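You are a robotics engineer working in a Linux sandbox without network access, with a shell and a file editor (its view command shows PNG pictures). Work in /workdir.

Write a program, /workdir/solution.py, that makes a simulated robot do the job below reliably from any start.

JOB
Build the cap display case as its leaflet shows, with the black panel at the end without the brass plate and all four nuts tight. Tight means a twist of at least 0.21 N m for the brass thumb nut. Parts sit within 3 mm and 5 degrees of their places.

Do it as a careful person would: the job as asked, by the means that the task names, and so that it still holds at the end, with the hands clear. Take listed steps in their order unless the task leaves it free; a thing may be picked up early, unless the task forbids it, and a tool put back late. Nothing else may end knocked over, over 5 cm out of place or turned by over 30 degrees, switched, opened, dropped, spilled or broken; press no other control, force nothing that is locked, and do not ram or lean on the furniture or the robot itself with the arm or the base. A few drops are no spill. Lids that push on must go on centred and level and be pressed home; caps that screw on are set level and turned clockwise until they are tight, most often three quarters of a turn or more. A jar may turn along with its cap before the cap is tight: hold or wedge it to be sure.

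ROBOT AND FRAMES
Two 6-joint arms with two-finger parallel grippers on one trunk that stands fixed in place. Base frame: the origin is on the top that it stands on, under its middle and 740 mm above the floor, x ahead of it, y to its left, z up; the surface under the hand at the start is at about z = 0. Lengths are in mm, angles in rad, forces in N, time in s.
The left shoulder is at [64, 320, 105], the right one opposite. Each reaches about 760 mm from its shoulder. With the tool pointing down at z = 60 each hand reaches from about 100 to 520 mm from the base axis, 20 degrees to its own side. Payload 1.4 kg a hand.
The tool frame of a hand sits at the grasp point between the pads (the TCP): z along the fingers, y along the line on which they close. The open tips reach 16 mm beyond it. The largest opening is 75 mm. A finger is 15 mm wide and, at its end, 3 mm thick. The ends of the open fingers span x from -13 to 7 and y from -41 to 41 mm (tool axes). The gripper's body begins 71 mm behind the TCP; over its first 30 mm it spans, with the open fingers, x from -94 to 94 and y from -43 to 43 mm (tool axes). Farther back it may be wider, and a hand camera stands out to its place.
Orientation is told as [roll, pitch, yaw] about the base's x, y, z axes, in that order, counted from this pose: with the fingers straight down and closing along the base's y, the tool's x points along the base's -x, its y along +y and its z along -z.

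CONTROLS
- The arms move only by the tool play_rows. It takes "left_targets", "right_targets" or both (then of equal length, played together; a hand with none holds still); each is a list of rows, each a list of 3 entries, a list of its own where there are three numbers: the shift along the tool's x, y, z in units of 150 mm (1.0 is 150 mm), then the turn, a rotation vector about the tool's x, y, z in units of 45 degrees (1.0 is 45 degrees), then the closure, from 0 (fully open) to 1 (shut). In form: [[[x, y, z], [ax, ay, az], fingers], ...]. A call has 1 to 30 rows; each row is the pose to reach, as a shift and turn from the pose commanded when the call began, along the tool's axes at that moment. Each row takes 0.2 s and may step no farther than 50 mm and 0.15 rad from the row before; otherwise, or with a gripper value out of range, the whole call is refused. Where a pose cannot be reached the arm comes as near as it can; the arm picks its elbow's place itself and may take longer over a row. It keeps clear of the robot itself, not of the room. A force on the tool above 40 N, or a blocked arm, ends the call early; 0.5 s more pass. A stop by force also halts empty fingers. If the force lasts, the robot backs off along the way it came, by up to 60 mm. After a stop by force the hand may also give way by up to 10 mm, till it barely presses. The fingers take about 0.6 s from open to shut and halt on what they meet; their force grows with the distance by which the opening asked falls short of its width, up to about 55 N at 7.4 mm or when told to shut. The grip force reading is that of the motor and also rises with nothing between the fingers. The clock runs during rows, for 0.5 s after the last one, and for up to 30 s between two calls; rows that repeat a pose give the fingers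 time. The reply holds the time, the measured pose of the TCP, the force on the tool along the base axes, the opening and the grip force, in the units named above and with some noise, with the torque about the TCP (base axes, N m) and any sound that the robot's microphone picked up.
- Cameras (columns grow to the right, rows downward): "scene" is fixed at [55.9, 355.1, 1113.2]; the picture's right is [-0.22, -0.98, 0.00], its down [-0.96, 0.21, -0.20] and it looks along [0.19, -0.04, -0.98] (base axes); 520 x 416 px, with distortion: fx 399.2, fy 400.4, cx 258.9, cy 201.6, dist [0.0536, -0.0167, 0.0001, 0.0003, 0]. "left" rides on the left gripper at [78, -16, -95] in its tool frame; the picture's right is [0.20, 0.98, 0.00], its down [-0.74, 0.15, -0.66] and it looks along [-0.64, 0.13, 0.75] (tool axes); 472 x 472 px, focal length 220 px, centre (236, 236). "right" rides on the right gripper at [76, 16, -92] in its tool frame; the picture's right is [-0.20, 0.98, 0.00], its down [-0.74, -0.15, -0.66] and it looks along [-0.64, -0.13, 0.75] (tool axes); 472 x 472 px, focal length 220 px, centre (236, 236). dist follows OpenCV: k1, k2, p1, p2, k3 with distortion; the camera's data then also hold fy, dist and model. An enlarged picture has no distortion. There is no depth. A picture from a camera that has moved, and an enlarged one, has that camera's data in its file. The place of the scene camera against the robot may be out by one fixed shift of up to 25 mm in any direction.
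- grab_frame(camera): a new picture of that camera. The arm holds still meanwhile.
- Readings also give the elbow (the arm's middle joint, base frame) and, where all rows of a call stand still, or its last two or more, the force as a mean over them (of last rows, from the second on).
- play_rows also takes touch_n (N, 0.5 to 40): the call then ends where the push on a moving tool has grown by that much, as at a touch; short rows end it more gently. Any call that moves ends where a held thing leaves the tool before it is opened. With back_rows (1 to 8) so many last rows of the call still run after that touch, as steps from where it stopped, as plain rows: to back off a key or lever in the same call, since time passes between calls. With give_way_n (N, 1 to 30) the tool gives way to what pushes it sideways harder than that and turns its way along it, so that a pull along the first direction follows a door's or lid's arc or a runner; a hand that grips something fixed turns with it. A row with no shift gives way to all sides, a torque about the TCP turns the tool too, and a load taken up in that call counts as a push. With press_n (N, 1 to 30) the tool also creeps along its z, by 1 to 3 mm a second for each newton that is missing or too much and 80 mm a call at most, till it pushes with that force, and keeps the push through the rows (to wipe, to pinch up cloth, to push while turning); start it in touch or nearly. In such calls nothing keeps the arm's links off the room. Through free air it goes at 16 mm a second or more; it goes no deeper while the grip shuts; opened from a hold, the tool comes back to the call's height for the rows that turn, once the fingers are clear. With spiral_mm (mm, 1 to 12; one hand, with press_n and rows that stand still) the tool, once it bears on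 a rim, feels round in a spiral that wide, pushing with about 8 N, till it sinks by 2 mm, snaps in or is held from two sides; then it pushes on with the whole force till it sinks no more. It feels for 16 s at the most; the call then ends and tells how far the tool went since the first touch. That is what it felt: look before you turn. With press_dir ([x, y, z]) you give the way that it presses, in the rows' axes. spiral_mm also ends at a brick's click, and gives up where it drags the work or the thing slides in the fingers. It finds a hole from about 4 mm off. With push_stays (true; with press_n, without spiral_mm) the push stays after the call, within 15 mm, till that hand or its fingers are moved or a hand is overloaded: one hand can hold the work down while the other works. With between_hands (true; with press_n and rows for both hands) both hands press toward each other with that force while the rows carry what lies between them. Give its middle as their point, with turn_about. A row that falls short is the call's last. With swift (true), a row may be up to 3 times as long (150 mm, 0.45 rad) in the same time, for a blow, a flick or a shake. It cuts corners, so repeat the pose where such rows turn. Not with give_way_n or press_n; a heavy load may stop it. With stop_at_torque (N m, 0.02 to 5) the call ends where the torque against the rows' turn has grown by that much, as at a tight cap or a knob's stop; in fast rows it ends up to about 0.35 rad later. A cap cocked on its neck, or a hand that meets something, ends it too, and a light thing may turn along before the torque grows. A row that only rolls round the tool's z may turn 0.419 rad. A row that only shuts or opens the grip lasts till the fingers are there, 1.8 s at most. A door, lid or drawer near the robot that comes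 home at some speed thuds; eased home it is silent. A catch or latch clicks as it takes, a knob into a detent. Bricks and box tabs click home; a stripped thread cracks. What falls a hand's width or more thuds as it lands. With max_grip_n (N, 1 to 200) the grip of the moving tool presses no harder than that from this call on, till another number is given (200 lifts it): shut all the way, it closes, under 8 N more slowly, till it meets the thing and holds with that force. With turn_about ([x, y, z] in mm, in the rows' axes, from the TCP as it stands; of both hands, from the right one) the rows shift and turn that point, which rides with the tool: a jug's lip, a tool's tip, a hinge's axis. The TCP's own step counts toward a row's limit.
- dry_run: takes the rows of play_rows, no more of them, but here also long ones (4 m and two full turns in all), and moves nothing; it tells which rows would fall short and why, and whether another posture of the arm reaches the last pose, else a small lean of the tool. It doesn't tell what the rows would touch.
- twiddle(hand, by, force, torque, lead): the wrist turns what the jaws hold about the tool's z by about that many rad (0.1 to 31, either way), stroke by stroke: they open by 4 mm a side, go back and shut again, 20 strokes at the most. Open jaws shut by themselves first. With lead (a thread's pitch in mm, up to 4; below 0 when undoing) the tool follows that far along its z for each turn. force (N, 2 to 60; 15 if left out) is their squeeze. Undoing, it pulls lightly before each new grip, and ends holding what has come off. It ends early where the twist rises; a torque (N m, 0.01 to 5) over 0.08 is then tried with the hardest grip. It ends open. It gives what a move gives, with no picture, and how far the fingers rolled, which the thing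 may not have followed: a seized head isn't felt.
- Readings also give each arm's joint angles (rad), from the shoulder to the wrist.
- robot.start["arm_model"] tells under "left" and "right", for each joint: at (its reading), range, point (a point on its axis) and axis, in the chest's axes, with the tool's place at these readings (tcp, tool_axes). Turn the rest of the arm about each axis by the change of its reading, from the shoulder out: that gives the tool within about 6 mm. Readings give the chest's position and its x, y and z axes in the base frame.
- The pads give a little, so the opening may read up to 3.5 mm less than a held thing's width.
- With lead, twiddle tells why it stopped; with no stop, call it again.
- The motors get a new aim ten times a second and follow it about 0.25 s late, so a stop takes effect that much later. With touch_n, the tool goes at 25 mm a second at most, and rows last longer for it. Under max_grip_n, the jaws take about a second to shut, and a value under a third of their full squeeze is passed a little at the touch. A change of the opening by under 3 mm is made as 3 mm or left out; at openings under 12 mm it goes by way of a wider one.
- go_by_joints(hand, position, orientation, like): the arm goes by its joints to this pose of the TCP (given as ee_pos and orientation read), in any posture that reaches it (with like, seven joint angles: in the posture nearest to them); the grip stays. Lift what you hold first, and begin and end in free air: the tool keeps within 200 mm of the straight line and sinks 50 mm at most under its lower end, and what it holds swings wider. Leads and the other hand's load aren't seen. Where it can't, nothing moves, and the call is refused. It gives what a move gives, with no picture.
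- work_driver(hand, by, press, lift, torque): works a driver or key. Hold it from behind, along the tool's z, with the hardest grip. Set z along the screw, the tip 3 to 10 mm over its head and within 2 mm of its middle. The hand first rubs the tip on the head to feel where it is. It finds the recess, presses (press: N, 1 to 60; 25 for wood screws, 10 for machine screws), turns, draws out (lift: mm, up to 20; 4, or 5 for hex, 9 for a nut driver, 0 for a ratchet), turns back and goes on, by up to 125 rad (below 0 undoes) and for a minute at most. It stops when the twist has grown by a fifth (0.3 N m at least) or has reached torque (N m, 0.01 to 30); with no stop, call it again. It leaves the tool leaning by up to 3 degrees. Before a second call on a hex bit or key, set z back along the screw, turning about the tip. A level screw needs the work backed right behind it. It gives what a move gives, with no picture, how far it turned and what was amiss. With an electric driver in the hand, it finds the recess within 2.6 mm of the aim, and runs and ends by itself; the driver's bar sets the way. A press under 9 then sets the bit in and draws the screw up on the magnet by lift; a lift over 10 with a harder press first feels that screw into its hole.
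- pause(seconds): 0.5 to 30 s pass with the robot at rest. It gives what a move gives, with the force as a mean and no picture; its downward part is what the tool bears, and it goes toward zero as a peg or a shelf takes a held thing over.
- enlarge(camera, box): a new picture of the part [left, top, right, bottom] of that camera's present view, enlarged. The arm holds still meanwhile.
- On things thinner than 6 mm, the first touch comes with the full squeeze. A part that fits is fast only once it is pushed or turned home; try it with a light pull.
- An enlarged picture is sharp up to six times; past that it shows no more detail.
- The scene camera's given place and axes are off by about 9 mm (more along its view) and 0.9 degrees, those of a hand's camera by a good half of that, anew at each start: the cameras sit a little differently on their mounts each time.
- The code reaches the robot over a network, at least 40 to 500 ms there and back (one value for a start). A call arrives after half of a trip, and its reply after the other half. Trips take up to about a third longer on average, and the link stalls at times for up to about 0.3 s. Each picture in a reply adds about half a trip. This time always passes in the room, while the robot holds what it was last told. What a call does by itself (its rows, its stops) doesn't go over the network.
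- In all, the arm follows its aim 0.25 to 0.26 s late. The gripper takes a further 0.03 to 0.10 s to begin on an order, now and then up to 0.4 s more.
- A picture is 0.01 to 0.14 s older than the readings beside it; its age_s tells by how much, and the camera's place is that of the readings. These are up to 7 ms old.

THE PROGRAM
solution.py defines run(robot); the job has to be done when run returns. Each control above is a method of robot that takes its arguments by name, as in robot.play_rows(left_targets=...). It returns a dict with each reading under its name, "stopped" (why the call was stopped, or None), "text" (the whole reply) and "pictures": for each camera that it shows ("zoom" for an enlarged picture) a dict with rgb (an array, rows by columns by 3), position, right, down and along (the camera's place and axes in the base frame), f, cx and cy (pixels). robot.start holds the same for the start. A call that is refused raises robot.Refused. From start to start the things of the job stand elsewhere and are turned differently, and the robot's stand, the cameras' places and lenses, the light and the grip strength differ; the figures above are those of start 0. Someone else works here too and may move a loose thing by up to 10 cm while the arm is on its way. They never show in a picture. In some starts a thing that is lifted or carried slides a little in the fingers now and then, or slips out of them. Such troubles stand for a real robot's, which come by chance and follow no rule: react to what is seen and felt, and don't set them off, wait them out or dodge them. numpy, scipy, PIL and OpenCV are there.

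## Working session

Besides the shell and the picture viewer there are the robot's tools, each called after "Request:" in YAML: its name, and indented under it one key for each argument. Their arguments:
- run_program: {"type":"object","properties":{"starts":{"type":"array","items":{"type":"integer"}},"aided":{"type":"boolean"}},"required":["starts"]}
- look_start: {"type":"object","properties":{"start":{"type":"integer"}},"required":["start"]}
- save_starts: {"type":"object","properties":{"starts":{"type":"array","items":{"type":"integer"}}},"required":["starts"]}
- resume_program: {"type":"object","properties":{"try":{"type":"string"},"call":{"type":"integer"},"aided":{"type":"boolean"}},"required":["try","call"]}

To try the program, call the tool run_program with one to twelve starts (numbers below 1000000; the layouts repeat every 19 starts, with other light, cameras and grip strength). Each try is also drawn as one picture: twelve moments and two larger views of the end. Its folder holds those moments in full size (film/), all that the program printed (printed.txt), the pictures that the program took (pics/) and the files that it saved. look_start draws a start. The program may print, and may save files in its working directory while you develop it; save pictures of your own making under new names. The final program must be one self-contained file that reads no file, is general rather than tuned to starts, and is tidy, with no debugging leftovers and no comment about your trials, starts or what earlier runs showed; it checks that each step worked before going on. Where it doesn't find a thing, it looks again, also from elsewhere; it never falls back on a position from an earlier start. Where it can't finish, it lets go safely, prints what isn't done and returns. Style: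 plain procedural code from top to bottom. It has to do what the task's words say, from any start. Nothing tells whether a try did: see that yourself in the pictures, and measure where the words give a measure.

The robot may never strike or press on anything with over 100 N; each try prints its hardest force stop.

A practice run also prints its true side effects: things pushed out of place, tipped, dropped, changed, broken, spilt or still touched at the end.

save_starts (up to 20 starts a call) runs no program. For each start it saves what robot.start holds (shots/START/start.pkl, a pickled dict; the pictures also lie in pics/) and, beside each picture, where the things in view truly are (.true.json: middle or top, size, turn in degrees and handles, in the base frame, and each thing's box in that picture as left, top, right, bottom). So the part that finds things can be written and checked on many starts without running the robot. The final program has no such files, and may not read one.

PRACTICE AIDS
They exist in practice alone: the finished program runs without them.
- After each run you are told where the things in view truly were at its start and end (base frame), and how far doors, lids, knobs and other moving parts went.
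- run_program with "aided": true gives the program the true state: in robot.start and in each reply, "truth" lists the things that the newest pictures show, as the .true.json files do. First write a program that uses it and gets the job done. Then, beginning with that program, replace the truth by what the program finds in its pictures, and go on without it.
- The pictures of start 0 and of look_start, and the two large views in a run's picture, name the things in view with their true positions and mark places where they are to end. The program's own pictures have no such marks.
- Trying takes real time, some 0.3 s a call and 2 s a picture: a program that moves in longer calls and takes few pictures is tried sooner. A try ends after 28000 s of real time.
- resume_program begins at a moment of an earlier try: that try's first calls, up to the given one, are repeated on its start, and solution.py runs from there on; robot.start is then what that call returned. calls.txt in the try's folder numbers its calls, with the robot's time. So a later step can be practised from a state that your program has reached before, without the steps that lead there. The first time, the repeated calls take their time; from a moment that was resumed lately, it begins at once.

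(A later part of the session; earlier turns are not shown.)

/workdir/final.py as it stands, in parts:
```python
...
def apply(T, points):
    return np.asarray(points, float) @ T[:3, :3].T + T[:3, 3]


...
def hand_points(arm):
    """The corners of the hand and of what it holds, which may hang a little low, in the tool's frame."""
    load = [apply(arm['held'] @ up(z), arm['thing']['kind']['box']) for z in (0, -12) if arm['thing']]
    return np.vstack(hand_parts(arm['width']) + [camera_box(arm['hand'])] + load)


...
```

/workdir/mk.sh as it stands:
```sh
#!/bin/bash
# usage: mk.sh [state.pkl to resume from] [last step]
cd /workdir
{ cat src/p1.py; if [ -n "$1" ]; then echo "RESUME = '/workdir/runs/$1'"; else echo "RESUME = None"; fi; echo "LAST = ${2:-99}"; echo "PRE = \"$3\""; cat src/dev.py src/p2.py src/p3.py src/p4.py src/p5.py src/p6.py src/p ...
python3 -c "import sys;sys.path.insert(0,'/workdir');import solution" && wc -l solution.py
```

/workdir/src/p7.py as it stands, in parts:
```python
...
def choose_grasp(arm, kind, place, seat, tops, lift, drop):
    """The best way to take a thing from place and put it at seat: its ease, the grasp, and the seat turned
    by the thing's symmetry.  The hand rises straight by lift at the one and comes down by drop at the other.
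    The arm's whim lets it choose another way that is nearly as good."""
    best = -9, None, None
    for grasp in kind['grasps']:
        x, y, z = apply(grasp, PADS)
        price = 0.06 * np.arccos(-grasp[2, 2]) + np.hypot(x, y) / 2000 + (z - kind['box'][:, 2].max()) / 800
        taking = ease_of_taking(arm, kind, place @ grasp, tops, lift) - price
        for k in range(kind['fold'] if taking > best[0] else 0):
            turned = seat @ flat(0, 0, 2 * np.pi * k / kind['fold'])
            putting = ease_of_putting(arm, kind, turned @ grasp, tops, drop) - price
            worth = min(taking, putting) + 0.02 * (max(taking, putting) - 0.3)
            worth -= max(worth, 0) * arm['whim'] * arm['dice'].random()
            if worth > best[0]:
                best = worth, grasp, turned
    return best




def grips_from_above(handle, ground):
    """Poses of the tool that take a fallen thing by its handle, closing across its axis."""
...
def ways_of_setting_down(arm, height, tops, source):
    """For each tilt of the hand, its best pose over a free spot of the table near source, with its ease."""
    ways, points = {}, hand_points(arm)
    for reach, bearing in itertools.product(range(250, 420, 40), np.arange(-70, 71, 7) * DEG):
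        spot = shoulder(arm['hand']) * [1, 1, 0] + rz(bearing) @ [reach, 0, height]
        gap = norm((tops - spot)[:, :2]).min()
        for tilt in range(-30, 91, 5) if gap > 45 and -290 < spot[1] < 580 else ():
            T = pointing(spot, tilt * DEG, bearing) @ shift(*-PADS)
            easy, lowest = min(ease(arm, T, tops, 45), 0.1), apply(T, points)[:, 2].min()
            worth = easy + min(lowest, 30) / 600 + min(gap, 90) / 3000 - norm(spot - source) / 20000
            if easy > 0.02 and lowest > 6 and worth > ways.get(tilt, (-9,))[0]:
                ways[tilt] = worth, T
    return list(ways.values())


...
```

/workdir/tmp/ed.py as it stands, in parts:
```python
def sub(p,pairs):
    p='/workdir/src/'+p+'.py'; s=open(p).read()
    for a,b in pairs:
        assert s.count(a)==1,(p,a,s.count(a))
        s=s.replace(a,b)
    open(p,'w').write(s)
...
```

```bash
cd /workdir; cat src/p3.py src/p5.py src/dev.py; cat mkfinal.py; cat tmp/ed.py
```

```text
# ---------------------------------------------------------------- pictures and edges

def project(picture, points):
    """Array coordinates of points that are given in the camera's frame."""
    depth = np.maximum(points[..., 2:], 1.0)
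    return picture['f'] * points[..., :2] / depth + [picture['cx'] - 0.5, picture['cy'] - 0.5]


def hand_shadow(arm, picture):
    """Marks the pixels of the whole picture that the hand itself covers."""
    mask = np.zeros(picture['rgb'].shape[:2], np.uint8)
    for part in hand_parts(arm['width'])[:2]:
        spots = project(picture, apply(inv(arm['lens'] @ nudge(arm['fault'][12:])), part))
        cv2.fillConvexPoly(mask, cv2.convexHull(spots.astype(np.int32)), 1)
    mask[340:, 40:-40] = 1
    return cv2.dilate(mask, np.ones((9, 9) if arm['fault'].any() else (27, 27))) > 0


def new_shot(arm, pictures):
    take_reading(arm, camera_pose(pictures[0]) @ inv(arm['lens']))
    return dict(pictures=pictures, q=arm['q'], eye=lens_at(arm, arm['q']), hidden=hand_shadow(arm, pictures[0]))


def shoot(arm, close_ups=()):
    """Takes a picture, and an enlarged one round each set of points in close_ups."""
    robot, hand = arm['robot'], arm['hand']
    whole = robot.grab_frame(camera=hand)['pictures'][hand]
    shot = new_shot(arm, [whole])
    size = whole['rgb'].shape[0]
    for points in close_ups:
        seen = apply(inv(shot['eye']), points)
        spots = np.clip(project(whole, seen), 0, size)
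        half = int(np.clip(np.ptp(spots, axis=0).max() / 2 + 12, size / 10, size / 3))
        u, v = np.clip((spots.min(0) + spots.max(0)) / 2, half, size - half).astype(int).tolist()
        if in_sight(shot, seen).any():
            box = [u - half, v - half, u + half, v + half]
            shot['pictures'].append(robot.enlarge(camera=hand, box=box)['pictures']['zoom'])
    return shot


def in_sight(shot, seen, picture=None):
    """Which points, given in the camera's frame, lie in the picture and are not behind the hand."""
    picture, last = picture or shot['pictures'][0], np.array(shot['hidden'].shape[::-1]) - 1
    spots = project(picture, seen)
    u, v = np.moveaxis(np.clip(project(shot['pictures'][0], seen), 0, last).astype(int), -1, 0)
    return (seen[..., 2] > 20) & ((spots > 3) & (spots < last - 3)).all(-1) & ~shot['hidden'][v, u]


def chain(points, closed=True):
    points = np.array(points, float)
    return list(zip(points, np.roll(points, -1, 0)))[:None if closed else -1]


def rectangle(half_x, half_y, z, middle=(0, 0)):
    return chain([(middle[0] + x * half_x, middle[1] + y * half_y, z) for x, y in ((1, 1), (-1, 1), (-1, -1), (1, -1))])


def dots(lines, gap):
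    """Points along the lines, with the lines' directions."""
    points, ways = [np.zeros((0, 3))], [np.zeros((0, 3))]
    for start, end in lines:
        count = int(np.clip(norm(end - start) / gap, 2, 40))
        points.append(start + np.linspace(0.5, count - 0.5, count)[:, None] / count * (end - start))
        ways.append(np.tile(end - start, (count, 1)))
    return np.vstack(points), np.vstack(ways)


def shape(lines=(), gap=3.0, turned=(), solids=()):
    """A thing's edges: straight lines; bodies turned about z, as (x, y, outline of radius and height,
    whether its creases show); and boxes (lowest and highest corner) that hide what is behind them."""
    return dict(straight=dots(lines, gap), turned=list(turned), solids=np.array(solids, float).reshape(-1, 2, 3))


def turned_edges(x, y, outline, creases, eye):
    """The rims and the silhouette of a turned body, seen from eye."""
    outline, eye = np.array(outline, float), eye - [x, y, 0]
    far, bearing = norm(eye[:2]), np.arctan2(eye[1], eye[0])
    radius, z = outline[:-1].T
    rise, spread = np.diff(outline[:, 1]), np.diff(outline[:, 0])
    limit = np.clip((radius + spread * (eye[2] - z) / np.maximum(rise, 1e-6)) / far, -1, 1)
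    facing = np.arccos(limit)
    lines, points, ways = [], [], []
    for k in np.flatnonzero((abs(limit) < 1) & (rise > 2)):
        for angle in (bearing - facing[k], bearing + facing[k]):
            lines.append([np.array([x + r * np.cos(angle), y + r * np.sin(angle), h]) for r, h in outline[k:k + 2]])
    for k in range(1, len(facing)):
        r, h = outline[k]
        angles = np.linspace(-np.pi, np.pi, int(np.clip(4 * r, 16, 120)), endpoint=False) + 0.01
        below, above = abs(angles) < facing[k - 1], abs(angles) < facing[k]
        angles = bearing + angles[(below | above) if creases else (below ^ above)]
        points.append(np.c_[x + r * np.cos(angles), y + r * np.sin(angles), np.full(len(angles), h)])
        ways.append(np.c_[-np.sin(angles), np.cos(angles), 0 * angles])
    sides = dots(lines, min(radius.max() / 3, 3.0))
    return np.vstack(points + [sides[0]]), np.vstack(ways + [sides[1]])


def visible_edges(model, eye):
    parts = [model['straight']] + [turned_edges(*body, eye) for body in model['turned']]
    points, ways = (np.vstack(part) for part in zip(*parts))
    rays = (eye - points)[:, None, None]
    cuts = (model['solids'] + [[0.3], [-0.3]] - points[:, None, None]) / np.where(abs(rays) < 1e-9, 1e-9, rays)
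    enter, leave = cuts.min(2).max(2), cuts.max(2).min(2)
    free = ~((enter < leave) & (leave > 0) & (enter < 1)).any(1)
    return points[free], ways[free]


def find_edges(picture, seen, ways, reach):
    """Looks across each expected edge, reach pixels far.  Gives the planes through the camera in which
    the edges were found, scaled to pixels, and how clearly each was found (0 to 1)."""
    spots = project(picture, seen)
    along = ways[:, :2] - seen[:, :2] / seen[:, 2:] * ways[:, 2:]
    along /= norm(along)[:, None] + 1e-9
    across = np.c_[-along[:, 1], along[:, 0]]
    steps = np.arange(-np.ceil(reach.max()) - 2, np.ceil(reach.max()) + 2.1, 0.5)
    image, profile = picture['rgb'].astype(np.float32), 0
    for k in (-1.5, -0.5, 0.5, 1.5):
        grid = (spots[:, None] + steps[:, None] * across[:, None] + k * along[:, None]).astype(np.float32)
        profile = profile + cv2.remap(image, grid, None, cv2.INTER_LINEAR, borderMode=cv2.BORDER_REPLICATE)
    profile /= profile.mean((1, 2), keepdims=True) / 2 + 2 * image.mean() + 20
    slope = ndimage.gaussian_filter1d(profile, 1.4, axis=1, order=1, mode='nearest')
    contrast = norm(slope @ np.array([[2 / 3, 6, 0], [2 / 3, -6, 4], [2 / 3, 0, -4]], np.float32))
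    inner = contrast[:, 1:-1]
    peaks = (inner >= contrast[:, :-2]) & (inner > contrast[:, 2:]) & (abs(steps[1:-1]) < reach[:, None] + 0.5)
    score = peaks * np.minimum(inner, 0.15) * np.exp(-0.7 * (steps[1:-1] / reach[:, None]) ** 2)
    best, each = score.argmax(1) + 1, np.arange(len(seen))
    before, top, after = (contrast[each, best + k] for k in (-1, 0, 1))
    offset = steps[best] + np.clip(0.25 * (before - after) / np.minimum(before - 2 * top + after, -1e-9), -0.25, 0.25)
    found = seen[:, :2] / seen[:, 2:] * picture['f'] + offset[:, None] * across
    planes = np.c_[across * picture['f'], -(across * found).sum(1)]
    return planes, np.clip((top - 0.02) / 0.04, 0, 1) * (score.max(1) > 0)


def match_edges(shots, model, T, reach):
    """For each edge point of the model at T: the point, its plane in the world, mm per pixel, clearness."""
    rows = [np.zeros((0, 9))]
    for shot in shots:
        to_camera = inv(shot['eye']) @ T
        points, ways = visible_edges(model, inv(to_camera)[:3, 3])
        seen = apply(to_camera, points)
        for picture in shot['pictures']:
            grain = np.maximum(seen[:, 2], 1) / picture['f']
            use = in_sight(shot, seen, picture) & (reach / grain < (90 if picture is shot['pictures'][0] else 45))
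            if use.any():
                planes, clear = find_edges(picture, seen[use], ways[use] @ to_camera[:3, :3].T,
                                           np.maximum(reach / grain[use], 2.0))
                normals = planes @ shot['eye'][:3, :3].T / picture['f']
                rows.append(np.c_[points[use], normals, normals @ shot['eye'][:3, 3], grain[use], clear])
    return np.vstack(rows)


def fit(shots, model, guess, doubt, reaches, start=None):
    """Fits a thing's pose to its edges.  doubt is how far the guess may be out (turns and shifts along its
    level axes).  Gives the pose, the share of edge points that agree and the information matrix."""
    scaled = np.kron(np.eye(2), rz(-yaw_of(guess)) @ guess[:3, :3]) / np.array(doubt)[:, None]
    T, prior = guess if start is None else start, scaled.T @ scaled
    for reach in reaches:
        rows = match_edges(shots, model, T, reach)
        points, normals, (level, grain, clear) = rows[:, :3], rows[:, 3:6], rows[:, 6:].T
        noise = np.hypot(0.45 * grain, 0.2 if len(shots) == 1 else 0.45)
        for width in (reach / 2, reach / 4, reach / 6, reach / 6):
            miss = (apply(T, points) * normals).sum(1) - level
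            local = normals @ T[:3, :3]
            slopes = np.c_[np.cross(points, local), local]
            scale = np.maximum(noise, width)
            weight = 0.15 * clear / (scale ** 2 + miss ** 2)
            information = slopes.T @ (slopes * weight[:, None])
            pull = slopes.T @ (weight * miss) + prior @ six_of(inv(guess) @ T)
            T = T @ nudge(-np.linalg.solve(information + prior, pull))
    agree = (clear * (abs(miss) < 1.6 * noise)).sum() / (len(miss) + 10)
    return T, agree, information


def best_fit(shots, kind, guess, doubt, reaches):
    """The best of the fits that start from each of the kind's changes in turn, and its agreement."""
    T, agree, _ = fit(shots, kind['shape'], guess, doubt, reaches)
    for changes in kind['changes']:
        fits = [(*fit(shots, kind['shape'], guess @ change, doubt, reaches[-4:], T @ change)[:2], guess @ change)
                for change in changes]
        best = max(fits, key=lambda result: result[1])
        if best[1] > agree + 0.02:
            T, agree, guess = best
    return T, agree


def top_view(shots, tint, places):
    """A colour measure at a grid of places, averaged over the shots, and where it is known."""
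    total, weights = 0, 1e-12
    for shot in shots:
        picture, seen = shot['pictures'][0], apply(inv(shot['eye']), places)
        image = np.log(cv2.GaussianBlur(picture['rgb'].astype(np.float32), (0, 0), 0.7) + 4) @ np.float32(tint)
        weight = in_sight(shot, seen) * np.maximum(shot['eye'][2, 3] - places[..., 2], 0) / norm(seen) ** 2
        total = total + weight * cv2.remap(image, project(picture, seen).astype(np.float32), None, cv2.INTER_LINEAR)
        weights = weights + weight
    return total / weights, weights > 1e-9


def pattern_view(shots, kind, places):
    """How the kind's colour stands out at a grid of places."""
    view, known = top_view(shots, kind['tint'], places)
    return np.float32(np.clip(view - (np.median(view[known]) if known.any() else 0), *kind['span']) * known)


def pattern_grid(kind):
    half = int(kind['size'] / kind['step'])
    return np.mgrid[-half:half + 1, -half:half + 1] * kind['step']


def pattern_score(shots, kind, T):
    """How well the kind's pattern shows at a pose."""
    u, v = pattern_grid(kind)
    view = pattern_view(shots, kind, apply(T, np.dstack([u, v, 0 * u + kind['height'] - kind['rests']])))
    return min((kernel * view).sum() for kernel in kind['pattern'](u, v))


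def likely_places(shots, kind, area, levels, count):
    """The poses where the kind's pattern shows best, the best first.  An area is x from, x to, y from,
    y to and the most likely yaw; the levels tell how much higher than at first the thing may stand there."""
    step, (u, v), found = kind['step'], pattern_grid(kind), []
    xs, ys = (np.arange(low - u.max(), high + u.max() + step, step) for low, high in (area[:2], area[2:4]))
    turns, half = area[4] + kind['turns'], len(u) // 2
    patterns = [kind['pattern'](u * np.cos(a) + v * np.sin(a), v * np.cos(a) - u * np.sin(a)) for a in turns]
    for level in levels:
        view = pattern_view(shots, kind, np.dstack(np.broadcast_arrays(xs[:, None], ys, kind['height'] + level)))
        scores = np.array([np.min([cv2.matchTemplate(view, np.float32(kernel), cv2.TM_CCORR) for kernel in kernels], 0)
                           for kernels in patterns])
        best, turn_of = scores.max(0), turns[scores.argmax(0)]
        i, j = np.indices(best.shape)
        for _ in range(count):
            a, b = np.unravel_index(best.argmax(), best.shape)
            found.append((best[a, b], flat(xs[a + half], ys[b + half], turn_of[a, b], kind['rests'] + level)))
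            best[np.hypot(i - a, j - b) * step < kind['apart']] = -9
    found.sort(key=lambda place: -place[0])
    return [T @ kind.get('stance', np.eye(4)) for score, T in found if score > kind['least']]


# ---------------------------------------------------------------- calibrating

def plinth_outline(shot, guess):
    """A picture that shows nothing but the plinth's red-brown patch, and the edges that bound it."""
    picture, eye = shot['pictures'][0], inv(guess)[:3, 3]
    redness = np.log(cv2.GaussianBlur(picture['rgb'].astype(np.float32), (0, 0), 1.6) + 4) @ np.float32(PLINTH['tint'])
    inside = apply(guess, corners(np.linspace(-150, 150, 21), np.linspace(-105, 105, 15), (PLINTH_TOP,)))
    u, v = project(picture, inside[in_sight(shot, inside)]).astype(int).T
    grey = np.full(redness.shape, 20.0)
    if len(u):
        red = redness > np.percentile(redness[v, u], 75) - 0.095
        patches = ndimage.label(ndimage.binary_opening(red & ~shot['hidden'], np.ones((5, 5))))[0]
        chosen = 1 + np.bincount(patches[v, u], minlength=2)[1:].argmax()
        grey += 100 * ndimage.binary_fill_holes(patches == chosen)
    lines = [(a, b) if np.cross(b - a, eye - a)[2] > 0 else (a * [1, 1, 0.1], b * [1, 1, 0.1])
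             for a, b in rectangle(164, 116, PLINTH_TOP)]
    return [dict(picture, rgb=np.dstack([grey] * 3))], shape(lines, 5.0)


def sighting(shot, guess, reach):
    """The plinth's pose in the camera's frame from one shot: its inverse, the matrix that weighs a miss
    against it, and the share of edge points that agree."""
    pictures, model = plinth_outline(shot, guess) if reach > 8 else (shot['pictures'], PLINTH['shape'])
    view = dict(shot, eye=np.eye(4), pictures=pictures)
    T, agree, information = fit([view], model, guess, [0.1] * 3 + [30] * 3, (reach, reach * 0.6))
    lever = np.block([[np.eye(3), np.zeros((3, 3))], [np.cross(np.eye(3), inv(T)[:3, 3]), np.eye(3)]])
    wobble = lever @ np.diag([1e-6] * 3 + [0.16] * 3) @ lever.T * (reach / 2) ** 2
    spread = np.linalg.inv(information + np.diag([1.0] * 3 + [1e-5] * 3)) + wobble
    return inv(T), np.linalg.inv(np.linalg.cholesky((spread + spread.T) / 2)), agree


def calibrate(arm, shots, case):
    """Finds the errors of the arm's stand, joints and camera mount from pictures of the plinth.
    Gives the plinth's pose as this arm sees it, or None where the pictures don't agree with each other."""
    values = np.zeros(21)
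    doubt = np.r_[0.02, 0.02, 1e-5, 1e-3, 1e-3, 8, 1e-5, [0.04] * 5, [0.01] * 3, 5, 5, 9, 100, 100, 0.2]

    def plinth_seen(x, shot):
        return inv(lens_at(arm, shot['q'], x[:18])) @ case @ flat(*x[18:])

    def misses(x):
        pairs = zip(shots, sightings)
        return np.concatenate([root @ six_of(back @ plinth_seen(x, shot)) for shot, (back, root, _) in pairs])

    for reach in (80, 60, 45, 30, 20, 14, 9, 7, 5, 3.5, 2, 2):
        sightings = [sighting(shot, plinth_seen(values, shot), reach) for shot in shots]
        miss = misses(values)
        slopes = np.array([misses(values + 1e-3 * change) - miss for change in np.diag(doubt)]).T / 1e-3
        weight, step = np.ones(len(miss)), None
        for _ in range(8):
            pull = slopes.T @ (weight * miss) + values / doubt
            step = -np.linalg.solve(slopes.T * weight @ slopes + np.eye(21), pull)
            weight = 1 / (1 + ((miss + slopes @ step) / 2) ** 2)
        values = values + step * doubt
    DEV['cal'] = (np.median([s[2] for s in sightings]), np.median(abs(misses(values))))
    if np.median([agree for _, _, agree in sightings]) < 0.7 or np.median(abs(misses(values))) > 1.2:
        return None
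    arm['fault'] = values[:18]
    return case @ flat(*values[18:])


import pickle, os, time, sys
np.set_printoptions(precision=2, suppress=True, linewidth=200)
DEV = dict(calls=0, truth={}, t0=time.time(), settle=[], n=0)
def log(*a):
    with open('out.txt', 'a') as f: print('[%d]' % DEV['calls'], *a, file=f)
class Proxy:
    def __init__(s, r):
        s.r = r; s.start = r.start; s.Refused = r.Refused; s.note(r.start)
        DEV['true0'] = DEV['truth'].get('case plinth', [None])[0]
    def note(s, r):
        new = {}
        for t in r.get('truth') or []: new.setdefault(t['name'], []).append(t)
        DEV['truth'].update(new)
    def __getattr__(s, n):
        f = getattr(s.r, n)
        def g(**k):
            DEV['calls'] += 1
            r = f(**k)
            DEV['last'] = r; s.note(r)
            if r.get('stopped'): log('STOPPED', n, r['stopped'])
            for key in r:
                if 'out of reach' in key or 'sound' in key or 'heard' in key: log('NOTE', key, r[key])
            return r
        return g
NAMES = {'plinth': 'case plinth', 'plinth with posts': 'case plinth', 'case': 'case plinth', 'lid': 'case lid', 'nut': 'brass thumb nut', 'cap block': 'cap block', 'post': 'slotted post', 'short panel': 'short panel', 'black panel': 'back panel', 'long panel': 'long panel'}
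def true_of(kind, T):
    p = DEV.get('true0')
    if not p or 'frame' not in DEV or NAMES[kind['name']] not in DEV['truth']: return ''
    M = DEV['frame'] @ inv(flat(*p['centre'][:2], np.radians(p['yaw'] + 90)))
    c = apply(T, kind['box'].mean(0))
    t = min(DEV['truth'][NAMES[kind['name']]], key=lambda t: norm(apply(M, t['centre']) - c))
    return 'err%s' % (apply(M, t['centre']) - c)[:2].round(0)
def pack(shots):
    return [dict(s, hidden=np.packbits(s['hidden']), pictures=[dict(p, rgb=cv2.imencode('.jpg', p['rgb'], [1, 95])[1]) for p in s['pictures']]) for s in shots]
def keep(tag, shots, **more):
    pickle.dump(dict(shots=pack(shots), **more), open('k%04d_%s.pkl' % (DEV['calls'], tag), 'wb'))
def check(tag, kind, T, agree, shots, guess, **more):
    d = six_of(inv(guess) @ T)
    log(tag, kind['name'], T[:3, 3].round(1), 'd', (d[:3] / DEG).round(1), d[3:].round(1), 'yaw %.1f' % (yaw_of(T) / DEG), 'lean', (T[:2, 2] / DEG).round(1), 'agree %.2f' % agree, true_of(kind, T))
    if kind['name'] == 'plinth': more['shape'] = kind['shape']
    keep(tag + '_' + kind['name'].split()[0], shots, T=T, guess=guess, kind=kind['name'], **more)
def kinds(): return {k['name']: k for k in (PLINTH, LID, NUT, BLOCK, POST, SHORT, BLACK, LONG)}
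def checkpoint(job, k):
    class P(pickle.Pickler):
        def persistent_id(s, o):
            if isinstance(o, Proxy): return 'robot'
            if isinstance(o, dict) and 'pattern' in o: return o['name']
    with open('state%d.pkl' % k, 'wb') as f: P(f).dump((job, k, {x: DEV.get(x) for x in ('calls', 'frame', 'true0')}))
    log('CHECKPOINT', k, 'real %.0f s' % (time.time() - DEV['t0']))
def load_state(path, robot=None):
    class U(pickle.Unpickler):
        def persistent_load(s, i): return robot if i == 'robot' else kinds().get(i, PLINTH)
    job, k, dev = U(open(path, 'rb')).load()
    for t in job['things']: t.setdefault('built', False)
    for h in SIDE: job[h].setdefault('whim', 0.0)
    for t in job['things']:
        if t['built'] and (t['kind'] is POST or t['kind'] is LID):
            place = (inv(job['case']['pose']) @ t['pose'])[:3, 3]
            add_to_case(job, post_shape(2.0) if t['kind'] is POST else frame_shape(), place)
    return job, k, dev
def restore(job, robot):
    if not RESUME: return 0
    old, k, dev = load_state(RESUME, robot)
    job.update(old); DEV.update(dev)
    if 'scene picture' not in job:
        job['scene picture'] = pickle.load(open('/workdir/shots/%s/start.pkl' % RESUME.split('start')[1].split('/')[0], 'rb'))['pictures']['scene']
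    if k > 1: job.setdefault('lid pose', the_lid(job)['pose'])
    if k > 1 and 'stands' not in job and os.path.exists(RESUME.rsplit('/', 1)[0] + '/state2.pkl'):
        job['stands'] = np.vstack([apply(t['pose'], t['kind']['tops']) for t in load_state(RESUME.rsplit('/', 1)[0] + '/state2.pkl')[0]['things'] if t['pose'][2, 3] > 100]) * [1, 1, 0] + [0, 0, 25]
    return k + ('/027_' in RESUME and k > 15)
def finish():
    pickle.dump((DEV['settle'], DEV.get('stiff')), open('settle.pkl', 'wb'))
    print('calls', DEV['calls'], 'real %.0f' % (time.time() - DEV['t0']))


import re,ast,sys
out=[]
for n in range(1,10):
    for line in open(f'/workdir/src/p{n}.py'):
        if re.match(r'\s*((log|check|keep|checkpoint|finish)\(|DEV\[)',line) or line.rstrip().endswith('# dev'): continue
        out.append(line.replace('#final ',''))
s=re.sub(r'\n{4,}','\n\n\n',''.join(out)).rstrip()+'\n'
s=re.sub(r'([^\n])\n(\n?)(def |# -----)',lambda m:m[0] if m[1]=='-' else m[1]+'\n\n\n'+m[3],s)
tree=ast.parse(s)
open(sys.argv[1] if len(sys.argv)>1 else '/workdir/final.py','w').write(s)
for k,l in enumerate(s.split('\n'),1):
    if len(l)>120: print('LONG',k,len(l),l[:60])
import builtins
top={t.id for n in tree.body if isinstance(n,ast.Assign) for x in n.targets for t in ast.walk(x) if isinstance(t,ast.Name)}|{n.name for n in tree.body if isinstance(n,(ast.FunctionDef,ast.ClassDef))}|{a.asname or a.name for n in tree.body if isinstance(n,(ast.Import,ast.ImportFrom)) for a in n.names}
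used={n.id for n in ast.walk(tree) if isinstance(n,ast.Name) and isinstance(n.ctx,ast.Load)}
print('unused top:',sorted(top-used-{'run'}))
for f in tree.body:
    if isinstance(f,ast.FunctionDef):
        st={n.id for n in ast.walk(f) if isinstance(n,ast.Name) and isinstance(n.ctx,ast.Store)}|{a.arg for n in ast.walk(f) if isinstance(n,ast.arguments) for a in n.args+[x for x in (n.vararg,n.kwarg) if x]}|{n.name for n in ast.walk(f) if isinstance(n,(ast.ExceptHandler,ast.FunctionDef)) and n.name and n is not f}
        ld={n.id for n in ast.walk(f) if isinstance(n,ast.Name) and isinstance(n.ctx,ast.Load)}
        if st-ld-{'_'}: print('unused in',f.name,st-ld-{'_'})
        und=ld-st-top-set(dir(builtins))
        if und: print('UNDEFINED in',f.name,und)
print(len(s.split('\n')),'lines')
def sub(p,pairs):
    p='/workdir/src/'+p+'.py'; s=open(p).read()
    for a,b in pairs:
        assert s.count(a)==1,(p,a,s.count(a))
        s=s.replace(a,b)
    open(p,'w').write(s)
def cut(p,a,b,new):
    p='/workdir/src/'+p+'.py'; s=open(p).read(); i=s.index(a); j=s.index(b,i) if b else len(s)
    open(p,'w').write(s[:i]+new+s[j:])
```

```bash
cd /workdir/tmp; python3 - <<'E'
from ed import *
sub('p7',[("""    ways, points = {}, hand_points(arm)
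""","""    ways, points = {}, hand_points(arm)
    body = points[points[:, 2] < 0]
"""),("apply(T, points)[:, 2].min()\n            worth","apply(T, body)[:, 2].min()\n            worth"),
("    return best\n\n\n\n\ndef grips","    return best\n\n\ndef grips")])
E
python3 t17.py
```

```text
post 263 390 142
   left 0.22 take [297. 363.  21.] tilt -15 put [333. 368. 107.] tilt 75 lean 180 low 0.26 0.6s
post 263 390 50
   left 0.15 take [233. 355.  23.] tilt -35 put [333. 368. 110.] tilt 55 lean 180 low 0.06 0.6s
post 263 390 100
   left 0.22 take [270. 347.  21.] tilt -15 put [333. 368. 107.] tilt 75 lean 180 low 0.26 0.6s
post 263 390 10
   left 0.15 take [305. 397.  20.] tilt -10 put [372. 378. 106.] tilt 80 lean 0 low 0.03 0.5s
post 246 666 -15
   left 0.22 take [204. 677.  21.] tilt -15 put [372. 378. 107.] tilt 75 lean 180 low -0.29 0.6s
post 300 280 30
   left 0.23 take [337. 302.  21.] tilt -15 put [339. 334. 107.] tilt 75 lean 0 low 0.19 0.6s
post 400 250 -40
   left none
post 330 180 10
   left 0.14 take [372. 187.  44.] tilt -10 put [379. 339. 106.] tilt 80 lean 0 low -0.07 0.6s
post 200 80 100
   left none
over 441 -346
   left none
   right -1.53 take [ 440. -348.   23.] tilt -35 put [ 380. -261.   22.] tilt 45 lean 100 low 0.3 0.8s
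rim 441 -346
   left none
   right -0.48 take [ 439. -346.   20.] tilt -5 put [ 380. -261.   22.] tilt 45 lean 40 low 0.1 0.2s
rim 441 -346
   left none
   right -0.28 take [ 441. -346.   22.] tilt -20 put [ 380. -261.   22.] tilt 40 lean 30 low 0.3 0.3s
rim 441 -346
   left none
   right -0.48 take [ 434. -346.   19.] tilt 40 put [ 386. -260.   26.] tilt -10 lean 40 low 0.11 0.2s
over 482 -319
   left none
   right -1.54 take [ 481. -317.   23.] tilt -35 put [ 380. -261.   22.] tilt 45 lean 100 low 0.16 0.7s
rim 482 -319
   left none
   right -0.57 take [ 479. -319.   19.] tilt -0 put [ 380. -261.   22.] tilt 45 lean 45 low 0.09 0.2s
rim 482 -319
   left none
   right -0.28 take [ 482. -319.   22.] tilt -20 put [ 380. -261.   22.] tilt 40 lean 30 low 0.3 0.2s
rim 482 -319
   left none
   right -0.48 take [ 475. -319.   19.] tilt 40 put [ 386. -260.   26.] tilt -10 lean 40 low 0.11 0.3s
over 560 -200
   left none
   right -1.54 take [ 559. -202.   23.] tilt -35 put [ 380. -261.   22.] tilt 45 lean 100 low 0.21 0.7s
rim 560 -200
   left none
   right -0.91 take [ 554. -200.   19.] tilt 20 put [ 380. -261.   22.] tilt 45 lean 65 low 0.27 0.2s
rim 560 -200
   left none
   right none
rim 560 -200
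   left none
   right -0.48 take [ 553. -200.   19.] tilt 40 put [ 386. -260.   26.] tilt -10 lean 40 low 0.11 0.2s
over 300 -100
   left none
   right -1.54 take [ 300. -102.   26.] tilt -35 put [ 373. -222.   22.] tilt 45 lean 100 low 0.13 0.9s
rim 300 -100
   left none
   right -0.30 take [ 299. -100.   24.] tilt -15 put [ 373. -222.   22.] tilt 45 lean 30 low 0.13 0.3s
rim 300 -100
   left none
   right -0.28 take [ 300. -100.   24.] tilt -20 put [ 373. -222.   22.] tilt 40 lean 30 low 0.16 0.3s
rim 300 -100
   left none
   right -0.48 take [ 293. -100.   22.] tilt 40 put [ 386. -260.   26.] tilt -10 lean 40 low 0.11 0.2s
over 410 20
   left none
   right -1.54 take [411.  18.  26.] tilt -35 put [ 373. -222.   22.] tilt 45 lean 100 low 0.22 0.8s
rim 410 20
   left none
   right -0.76 take [406.  20.  22.] tilt 10 put [ 373. -222.   22.] tilt 45 lean 55 low 0.11 0.2s
rim 410 20
   left none
   right -0.80 take [411.  16.  22.] tilt 10 put [ 373. -222.   22.] tilt 45 lean 55 low 0.04 0.2s
rim 410 20
   left none
   right -0.49 take [403.  20.  22.] tilt 40 put [ 386. -260.   26.] tilt -10 lean 40 low 0.11 0.2s
over 200 -260
   left none
   right -1.54 take [ 201. -262.   23.] tilt -35 put [ 380. -261.   22.] tilt 45 lean 100 low 0.12 0.8s
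rim 200 -260
   left none
   right -0.28 take [ 200. -260.   22.] tilt -20 put [ 380. -261.   22.] tilt 40 lean 30 low 0.19 0.2s
rim 200 -260
   left none
   right -0.28 take [ 200. -260.   22.] tilt -20 put [ 380. -261.   22.] tilt 40 lean 30 low 0.16 0.2s
rim 200 -260
   left none
   right -1.22 take [ 197. -260.   19.] tilt -0 put [ 386. -260.   26.] tilt -10 lean 80 low 0.09 0.2s
over 380 62
   left -1.59 take [380.  64. 170.] tilt -35 put [302. 300.  22.] tilt 45 lean 100 low -0.3 0.6s
   right -1.57 take [381.  60. 170.] tilt -35 put [ 415. -111.   22.] tilt 45 lean 100 low -0.32 1.5s
rim 380 62
   left -0.32 take [379.  69. 166.] tilt 40 put [308. 330.  27.] tilt -20 lean 30 low -0.22 0.3s
   right none
over 355 154
   left -1.55 take [355. 156. 170.] tilt -35 put [302. 300.  22.] tilt 45 lean 100 low -0.17 0.6s
   right none
rim 355 154
   left -0.28 take [355. 155. 169.] tilt -25 put [303. 300.  23.] tilt 35 lean 30 low -0.24 0.3s
   right none
over 262 29
   left -1.54 take [260.  29. 170.] tilt -35 put [302. 300.  22.] tilt 45 lean 100 low -1.1 0.6s
   right -1.53 take [263.  27. 170.] tilt -35 put [ 291. -138.   22.] tilt 45 lean 100 low -0.23 1.6s
rim 262 29
   left -0.33 take [261.  36. 166.] tilt 40 put [308. 330.  27.] tilt -20 lean 30 low -0.34 0.3s
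   right -1.02 take [263.  23. 167.] tilt 25 put [ 291. -138.   22.] tilt 45 lean 70 low -0.21 1.0s
over 520 40
   left none
   right none
rim 520 40
   left none
   right none
```

```bash
cd /workdir; ./mk.sh 035_start43/state3.pkl 3 "DEV['halt']=1; find_nuts(job)"
```

```text
2180 solution.py
```

Request:
resume_program:
  try: "035_start43"
  call: 784

```text
start 43: the program ran to its end; ended at 1452 s after 56 calls; force stops 0; side effects: none; picture: runs/037_start43/film.png
truly, at the start (base frame, mm): case plinth middle [306.0, 211.0, 79.0], turned -93.0 degrees; slotted post middle [208.0, 630.0, 76.0], turned -102.0 degrees; slotted post middle [270.0, 617.0, 76.0], turned -102.0 degrees; slotted post middle [195.0, 567.0, 76.0], turned -102.0 degrees; slotted post middle [257.0, 554.0, 76.0], turned -102.0 degrees; short panel middle [347.0, 379.0, 67.0], turned 3.0 degrees; back panel middle [345.0, 411.0, 67.0], turned 3.0 degrees; long panel middle [343.0, 448.0, 67.0], turned 3.0 degrees; long panel middle [341.0, 486.0, 67.0], turned 3.0 degrees; cap block middle [596.0, 588.0, 41.0], turned -102.0 degrees; case lid middle [352.0, -44.0, 14.0], turned -90.0 degrees; brass thumb nut middle [319.0, -300.0, 7.0], turned 172.0 degrees; brass thumb nut middle [302.0, -245.0, 7.0], turned 147.0 degrees; brass thumb nut middle [451.0, -296.0, 7.0], turned -11.0 degrees; brass thumb nut middle [502.0, -217.0, 7.0], turned 62.0 degrees; button tin middle [388.0, -425.0, 13.0], turned -90.0 degrees
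truly, at the end (base frame, mm): case plinth middle [306.0, 211.0, 79.0], turned -93.0 degrees; slotted post middle [208.0, 630.0, 76.0], turned -102.0 degrees; slotted post middle [270.0, 617.0, 76.0], turned -102.0 degrees; slotted post middle [195.0, 567.0, 76.0], turned -102.0 degrees; slotted post middle [257.0, 554.0, 76.0], turned -102.0 degrees; short panel middle [347.0, 379.0, 67.0], turned 3.0 degrees; back panel middle [345.0, 411.0, 67.0], turned 3.0 degrees; long panel middle [343.0, 448.0, 67.0], turned 3.0 degrees; long panel middle [341.0, 486.0, 67.0], turned 3.0 degrees; cap block middle [596.0, 588.0, 41.0], turned -102.0 degrees; case lid middle [352.0, -44.0, 14.0], turned -90.0 degrees; brass thumb nut middle [292.0, -91.0, 10.0], turned 172.0 degrees; brass thumb nut middle [295.0, 2.0, 10.0], turned 155.0 degrees; brass thumb nut middle [419.0, -116.0, 10.0], turned 41.0 degrees; cotton reel middle [235.0, -500.0, 21.0], turned 90.0 degrees; measuring tape middle [305.0, -425.0, 11.0], turned -90.0 degrees
Not done: sliding the lid aside, setting the plinth ready, the cap block, post 1, post 2, post 3, post 4, the short panel, the black panel, long panel 1, long panel 2, the lid, finding the closed case, nut 1, nut 2, nut 3, nut 4; the arm was stopped in row 11 (right hand): the held thing left the tool; the commanded pose is now the measured one.
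calls 840 real 54
```

```bash
cd /workdir; cat runs/037_start43/out.txt; tail -30 runs/037_start43/calls.txt | cut -c1-220
```

```text
[795] collar 0.59
[795] locate nut [292.  -93.7   2.9] d [ 0.  -0.  -0.1] [-0.3  0.8 -0. ] yaw -3.0 lean [-0. -0.] agree 0.81 
[804] collar 0.62
[804] locate nut [296.   -0.7   2.8] d [-0.  0. -0.] [ 0.9  0.8 -0.2] yaw 3.4 lean [0. 0.] agree 0.75 
[804] collar 0.62
[804] locate nut [296.   -0.7   2.8] d [ 0.  0. -0.] [-0.8 -0.7 -0.2] yaw 3.4 lean [0. 0.] agree 0.75 
[813] collar 1.05
[813] locate nut [412.6 -92.6  19.2] d [-179.9    5.3    0. ] [ 0.6  2.3 16.3] yaw -86.4 lean [-0.1 -0.1] agree 0.82 
[822] collar 1.03
[822] locate nut [416.7   0.8  19.1] d [180.   4.   0.] [ 4.1  0.8 16.4] yaw -51.1 lean [-0.1 -0.1] agree 0.84 
[822] STEP 3 sliding the lid aside
[822] TURN right -1.53 from [412.63 -92.58  19.22] [-0. -0. -1.] tilt 35 to [ 425.5  -255.11   18.29] [ 0.98  0.12 -0.17] tilt 45
[828] hover nut [413.6 -91.8  19.2] d [-0. -0.  0.] [ 1.1 -0.6 -0. ] yaw -86.5 lean [-0.1 -0.1] agree 0.67 
[831] gripped 25.2 [ 0.13  0.09  0.13  0.58 -0.41  0.35]
[832] lifted [-0.79  0.85 -3.13] [ 0.8  0.7 -1.4] 25.2
[832] low way
[834] STOPPED play_rows stopped in row 11 (right hand): the held thing left the tool; the commanded pose is now the measured one
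[835] TROUBLE the arm was stopped in row 11 (right hand): the held thing left the tool; the commanded pose is now the measured one
811 1393.5 s play_rows
812 1393.6 s grab_frame
813 1393.7 s enlarge
814 1397.3 s play_rows
815 1397.3 s grab_frame
816 1397.4 s enlarge
817 1401.8 s play_rows
818 1401.9 s grab_frame
819 1402.0 s enlarge
820 1408.2 s play_rows
821 1408.2 s grab_frame
822 1408.3 s enlarge
823 1411.5 s play_rows
824 1418.1 s play_rows
825 1424.1 s play_rows
826 1428.1 s play_rows
827 1428.1 s grab_frame
828 1428.2 s enlarge
829 1430.3 s play_rows
830 1432.1 s play_rows
831 1433.2 s play_rows
832 1435.6 s play_rows
833 1436.6 s play_rows
834 1439.3 s play_rows
835 1440.1 s go_by_joints
836 1441.1 s play_rows
837 1442.2 s play_rows
838 1444.0 s play_rows
839 1446.6 s play_rows
840 1451.9 s play_rows
```

View /workdir/runs/037_start43/film.png

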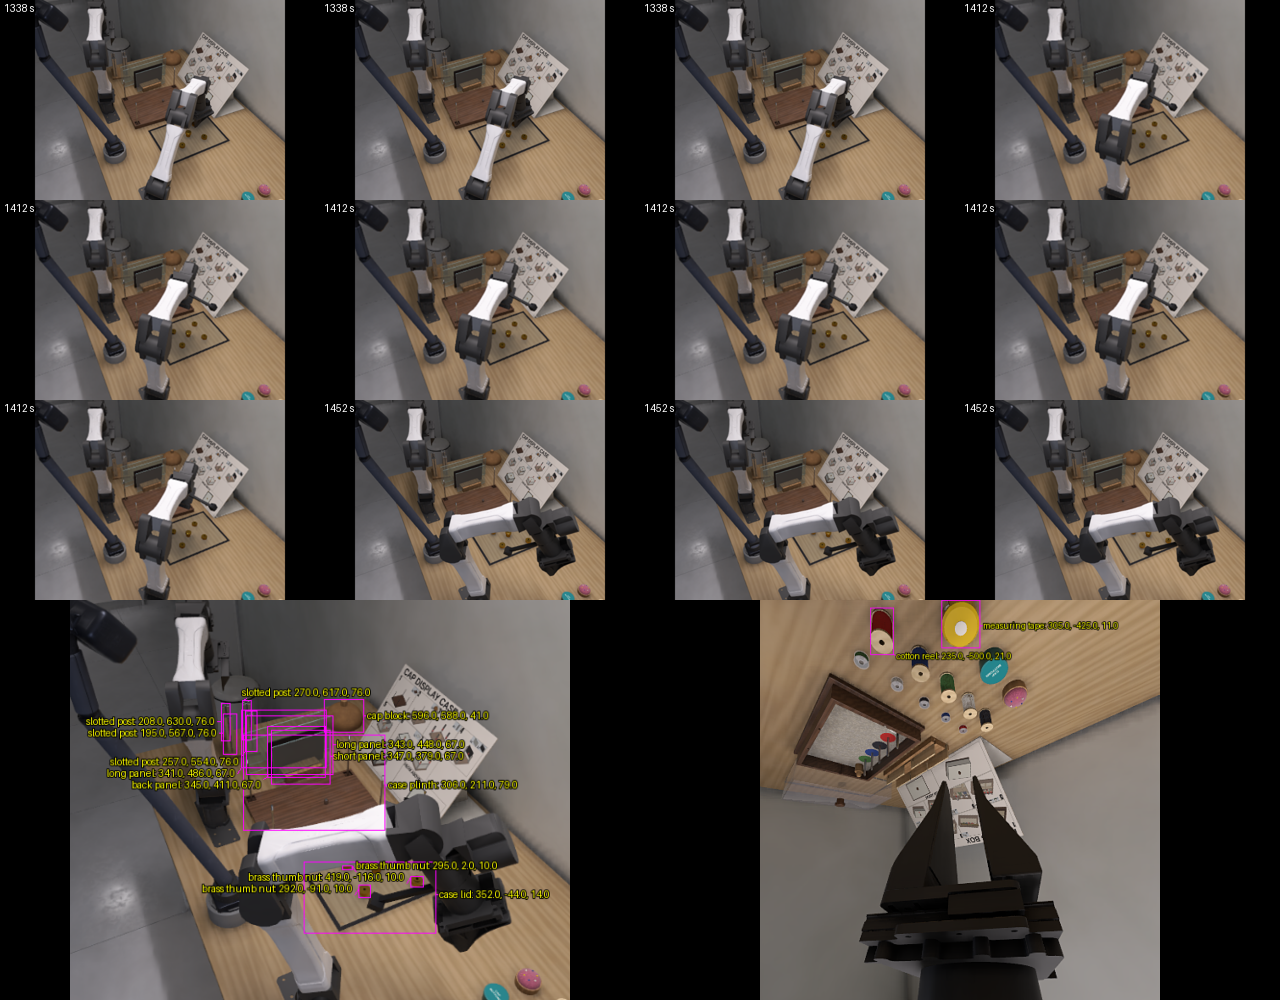

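```bash
cd /workdir; ./mk.sh 035_start43/state3.pkl 3 "find_nuts(job)"
```

```text
2180 solution.py
```

Request:
resume_program:
  try: "035_start43"
  call: 784

```text
start 43: the program ran to its end; ended at 2027 s after 360 calls; force stops 0; side effects: none; picture: runs/038_start43/film.png
truly, at the start (base frame, mm): case plinth middle [306.0, 211.0, 79.0], turned -93.0 degrees; slotted post middle [208.0, 630.0, 76.0], turned -102.0 degrees; slotted post middle [270.0, 617.0, 76.0], turned -102.0 degrees; slotted post middle [195.0, 567.0, 76.0], turned -102.0 degrees; slotted post middle [257.0, 554.0, 76.0], turned -102.0 degrees; short panel middle [347.0, 379.0, 67.0], turned 3.0 degrees; back panel middle [345.0, 411.0, 67.0], turned 3.0 degrees; long panel middle [343.0, 448.0, 67.0], turned 3.0 degrees; long panel middle [341.0, 486.0, 67.0], turned 3.0 degrees; cap block middle [596.0, 588.0, 41.0], turned -102.0 degrees; case lid middle [352.0, -44.0, 14.0], turned -90.0 degrees; brass thumb nut middle [319.0, -300.0, 7.0], turned 172.0 degrees; brass thumb nut middle [302.0, -245.0, 7.0], turned 147.0 degrees; brass thumb nut middle [451.0, -296.0, 7.0], turned -11.0 degrees; brass thumb nut middle [502.0, -217.0, 7.0], turned 62.0 degrees; button tin middle [388.0, -425.0, 13.0], turned -90.0 degrees
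truly, at the end (base frame, mm): case plinth middle [306.0, 211.0, 79.0], turned -93.0 degrees; slotted post middle [208.0, 630.0, 76.0], turned -102.0 degrees; slotted post middle [270.0, 617.0, 76.0], turned -102.0 degrees; slotted post middle [195.0, 567.0, 76.0], turned -102.0 degrees; slotted post middle [257.0, 554.0, 76.0], turned -102.0 degrees; short panel middle [347.0, 379.0, 67.0], turned 3.0 degrees; back panel middle [345.0, 411.0, 67.0], turned 3.0 degrees; long panel middle [343.0, 448.0, 67.0], turned 3.0 degrees; long panel middle [341.0, 486.0, 67.0], turned 3.0 degrees; cap block middle [596.0, 588.0, 41.0], turned -102.0 degrees; case lid middle [354.0, -165.0, 14.0], turned -81.0 degrees; brass thumb nut middle [302.0, -219.0, 10.0], turned -179.0 degrees; brass thumb nut middle [291.0, -128.0, 10.0], turned 164.0 degrees; brass thumb nut middle [406.0, -107.0, 10.0], turned 46.0 degrees; cotton reel middle [235.0, -500.0, 21.0], turned 90.0 degrees; measuring tape middle [305.0, -425.0, 11.0], turned -90.0 degrees
calls 1144 real 293
```

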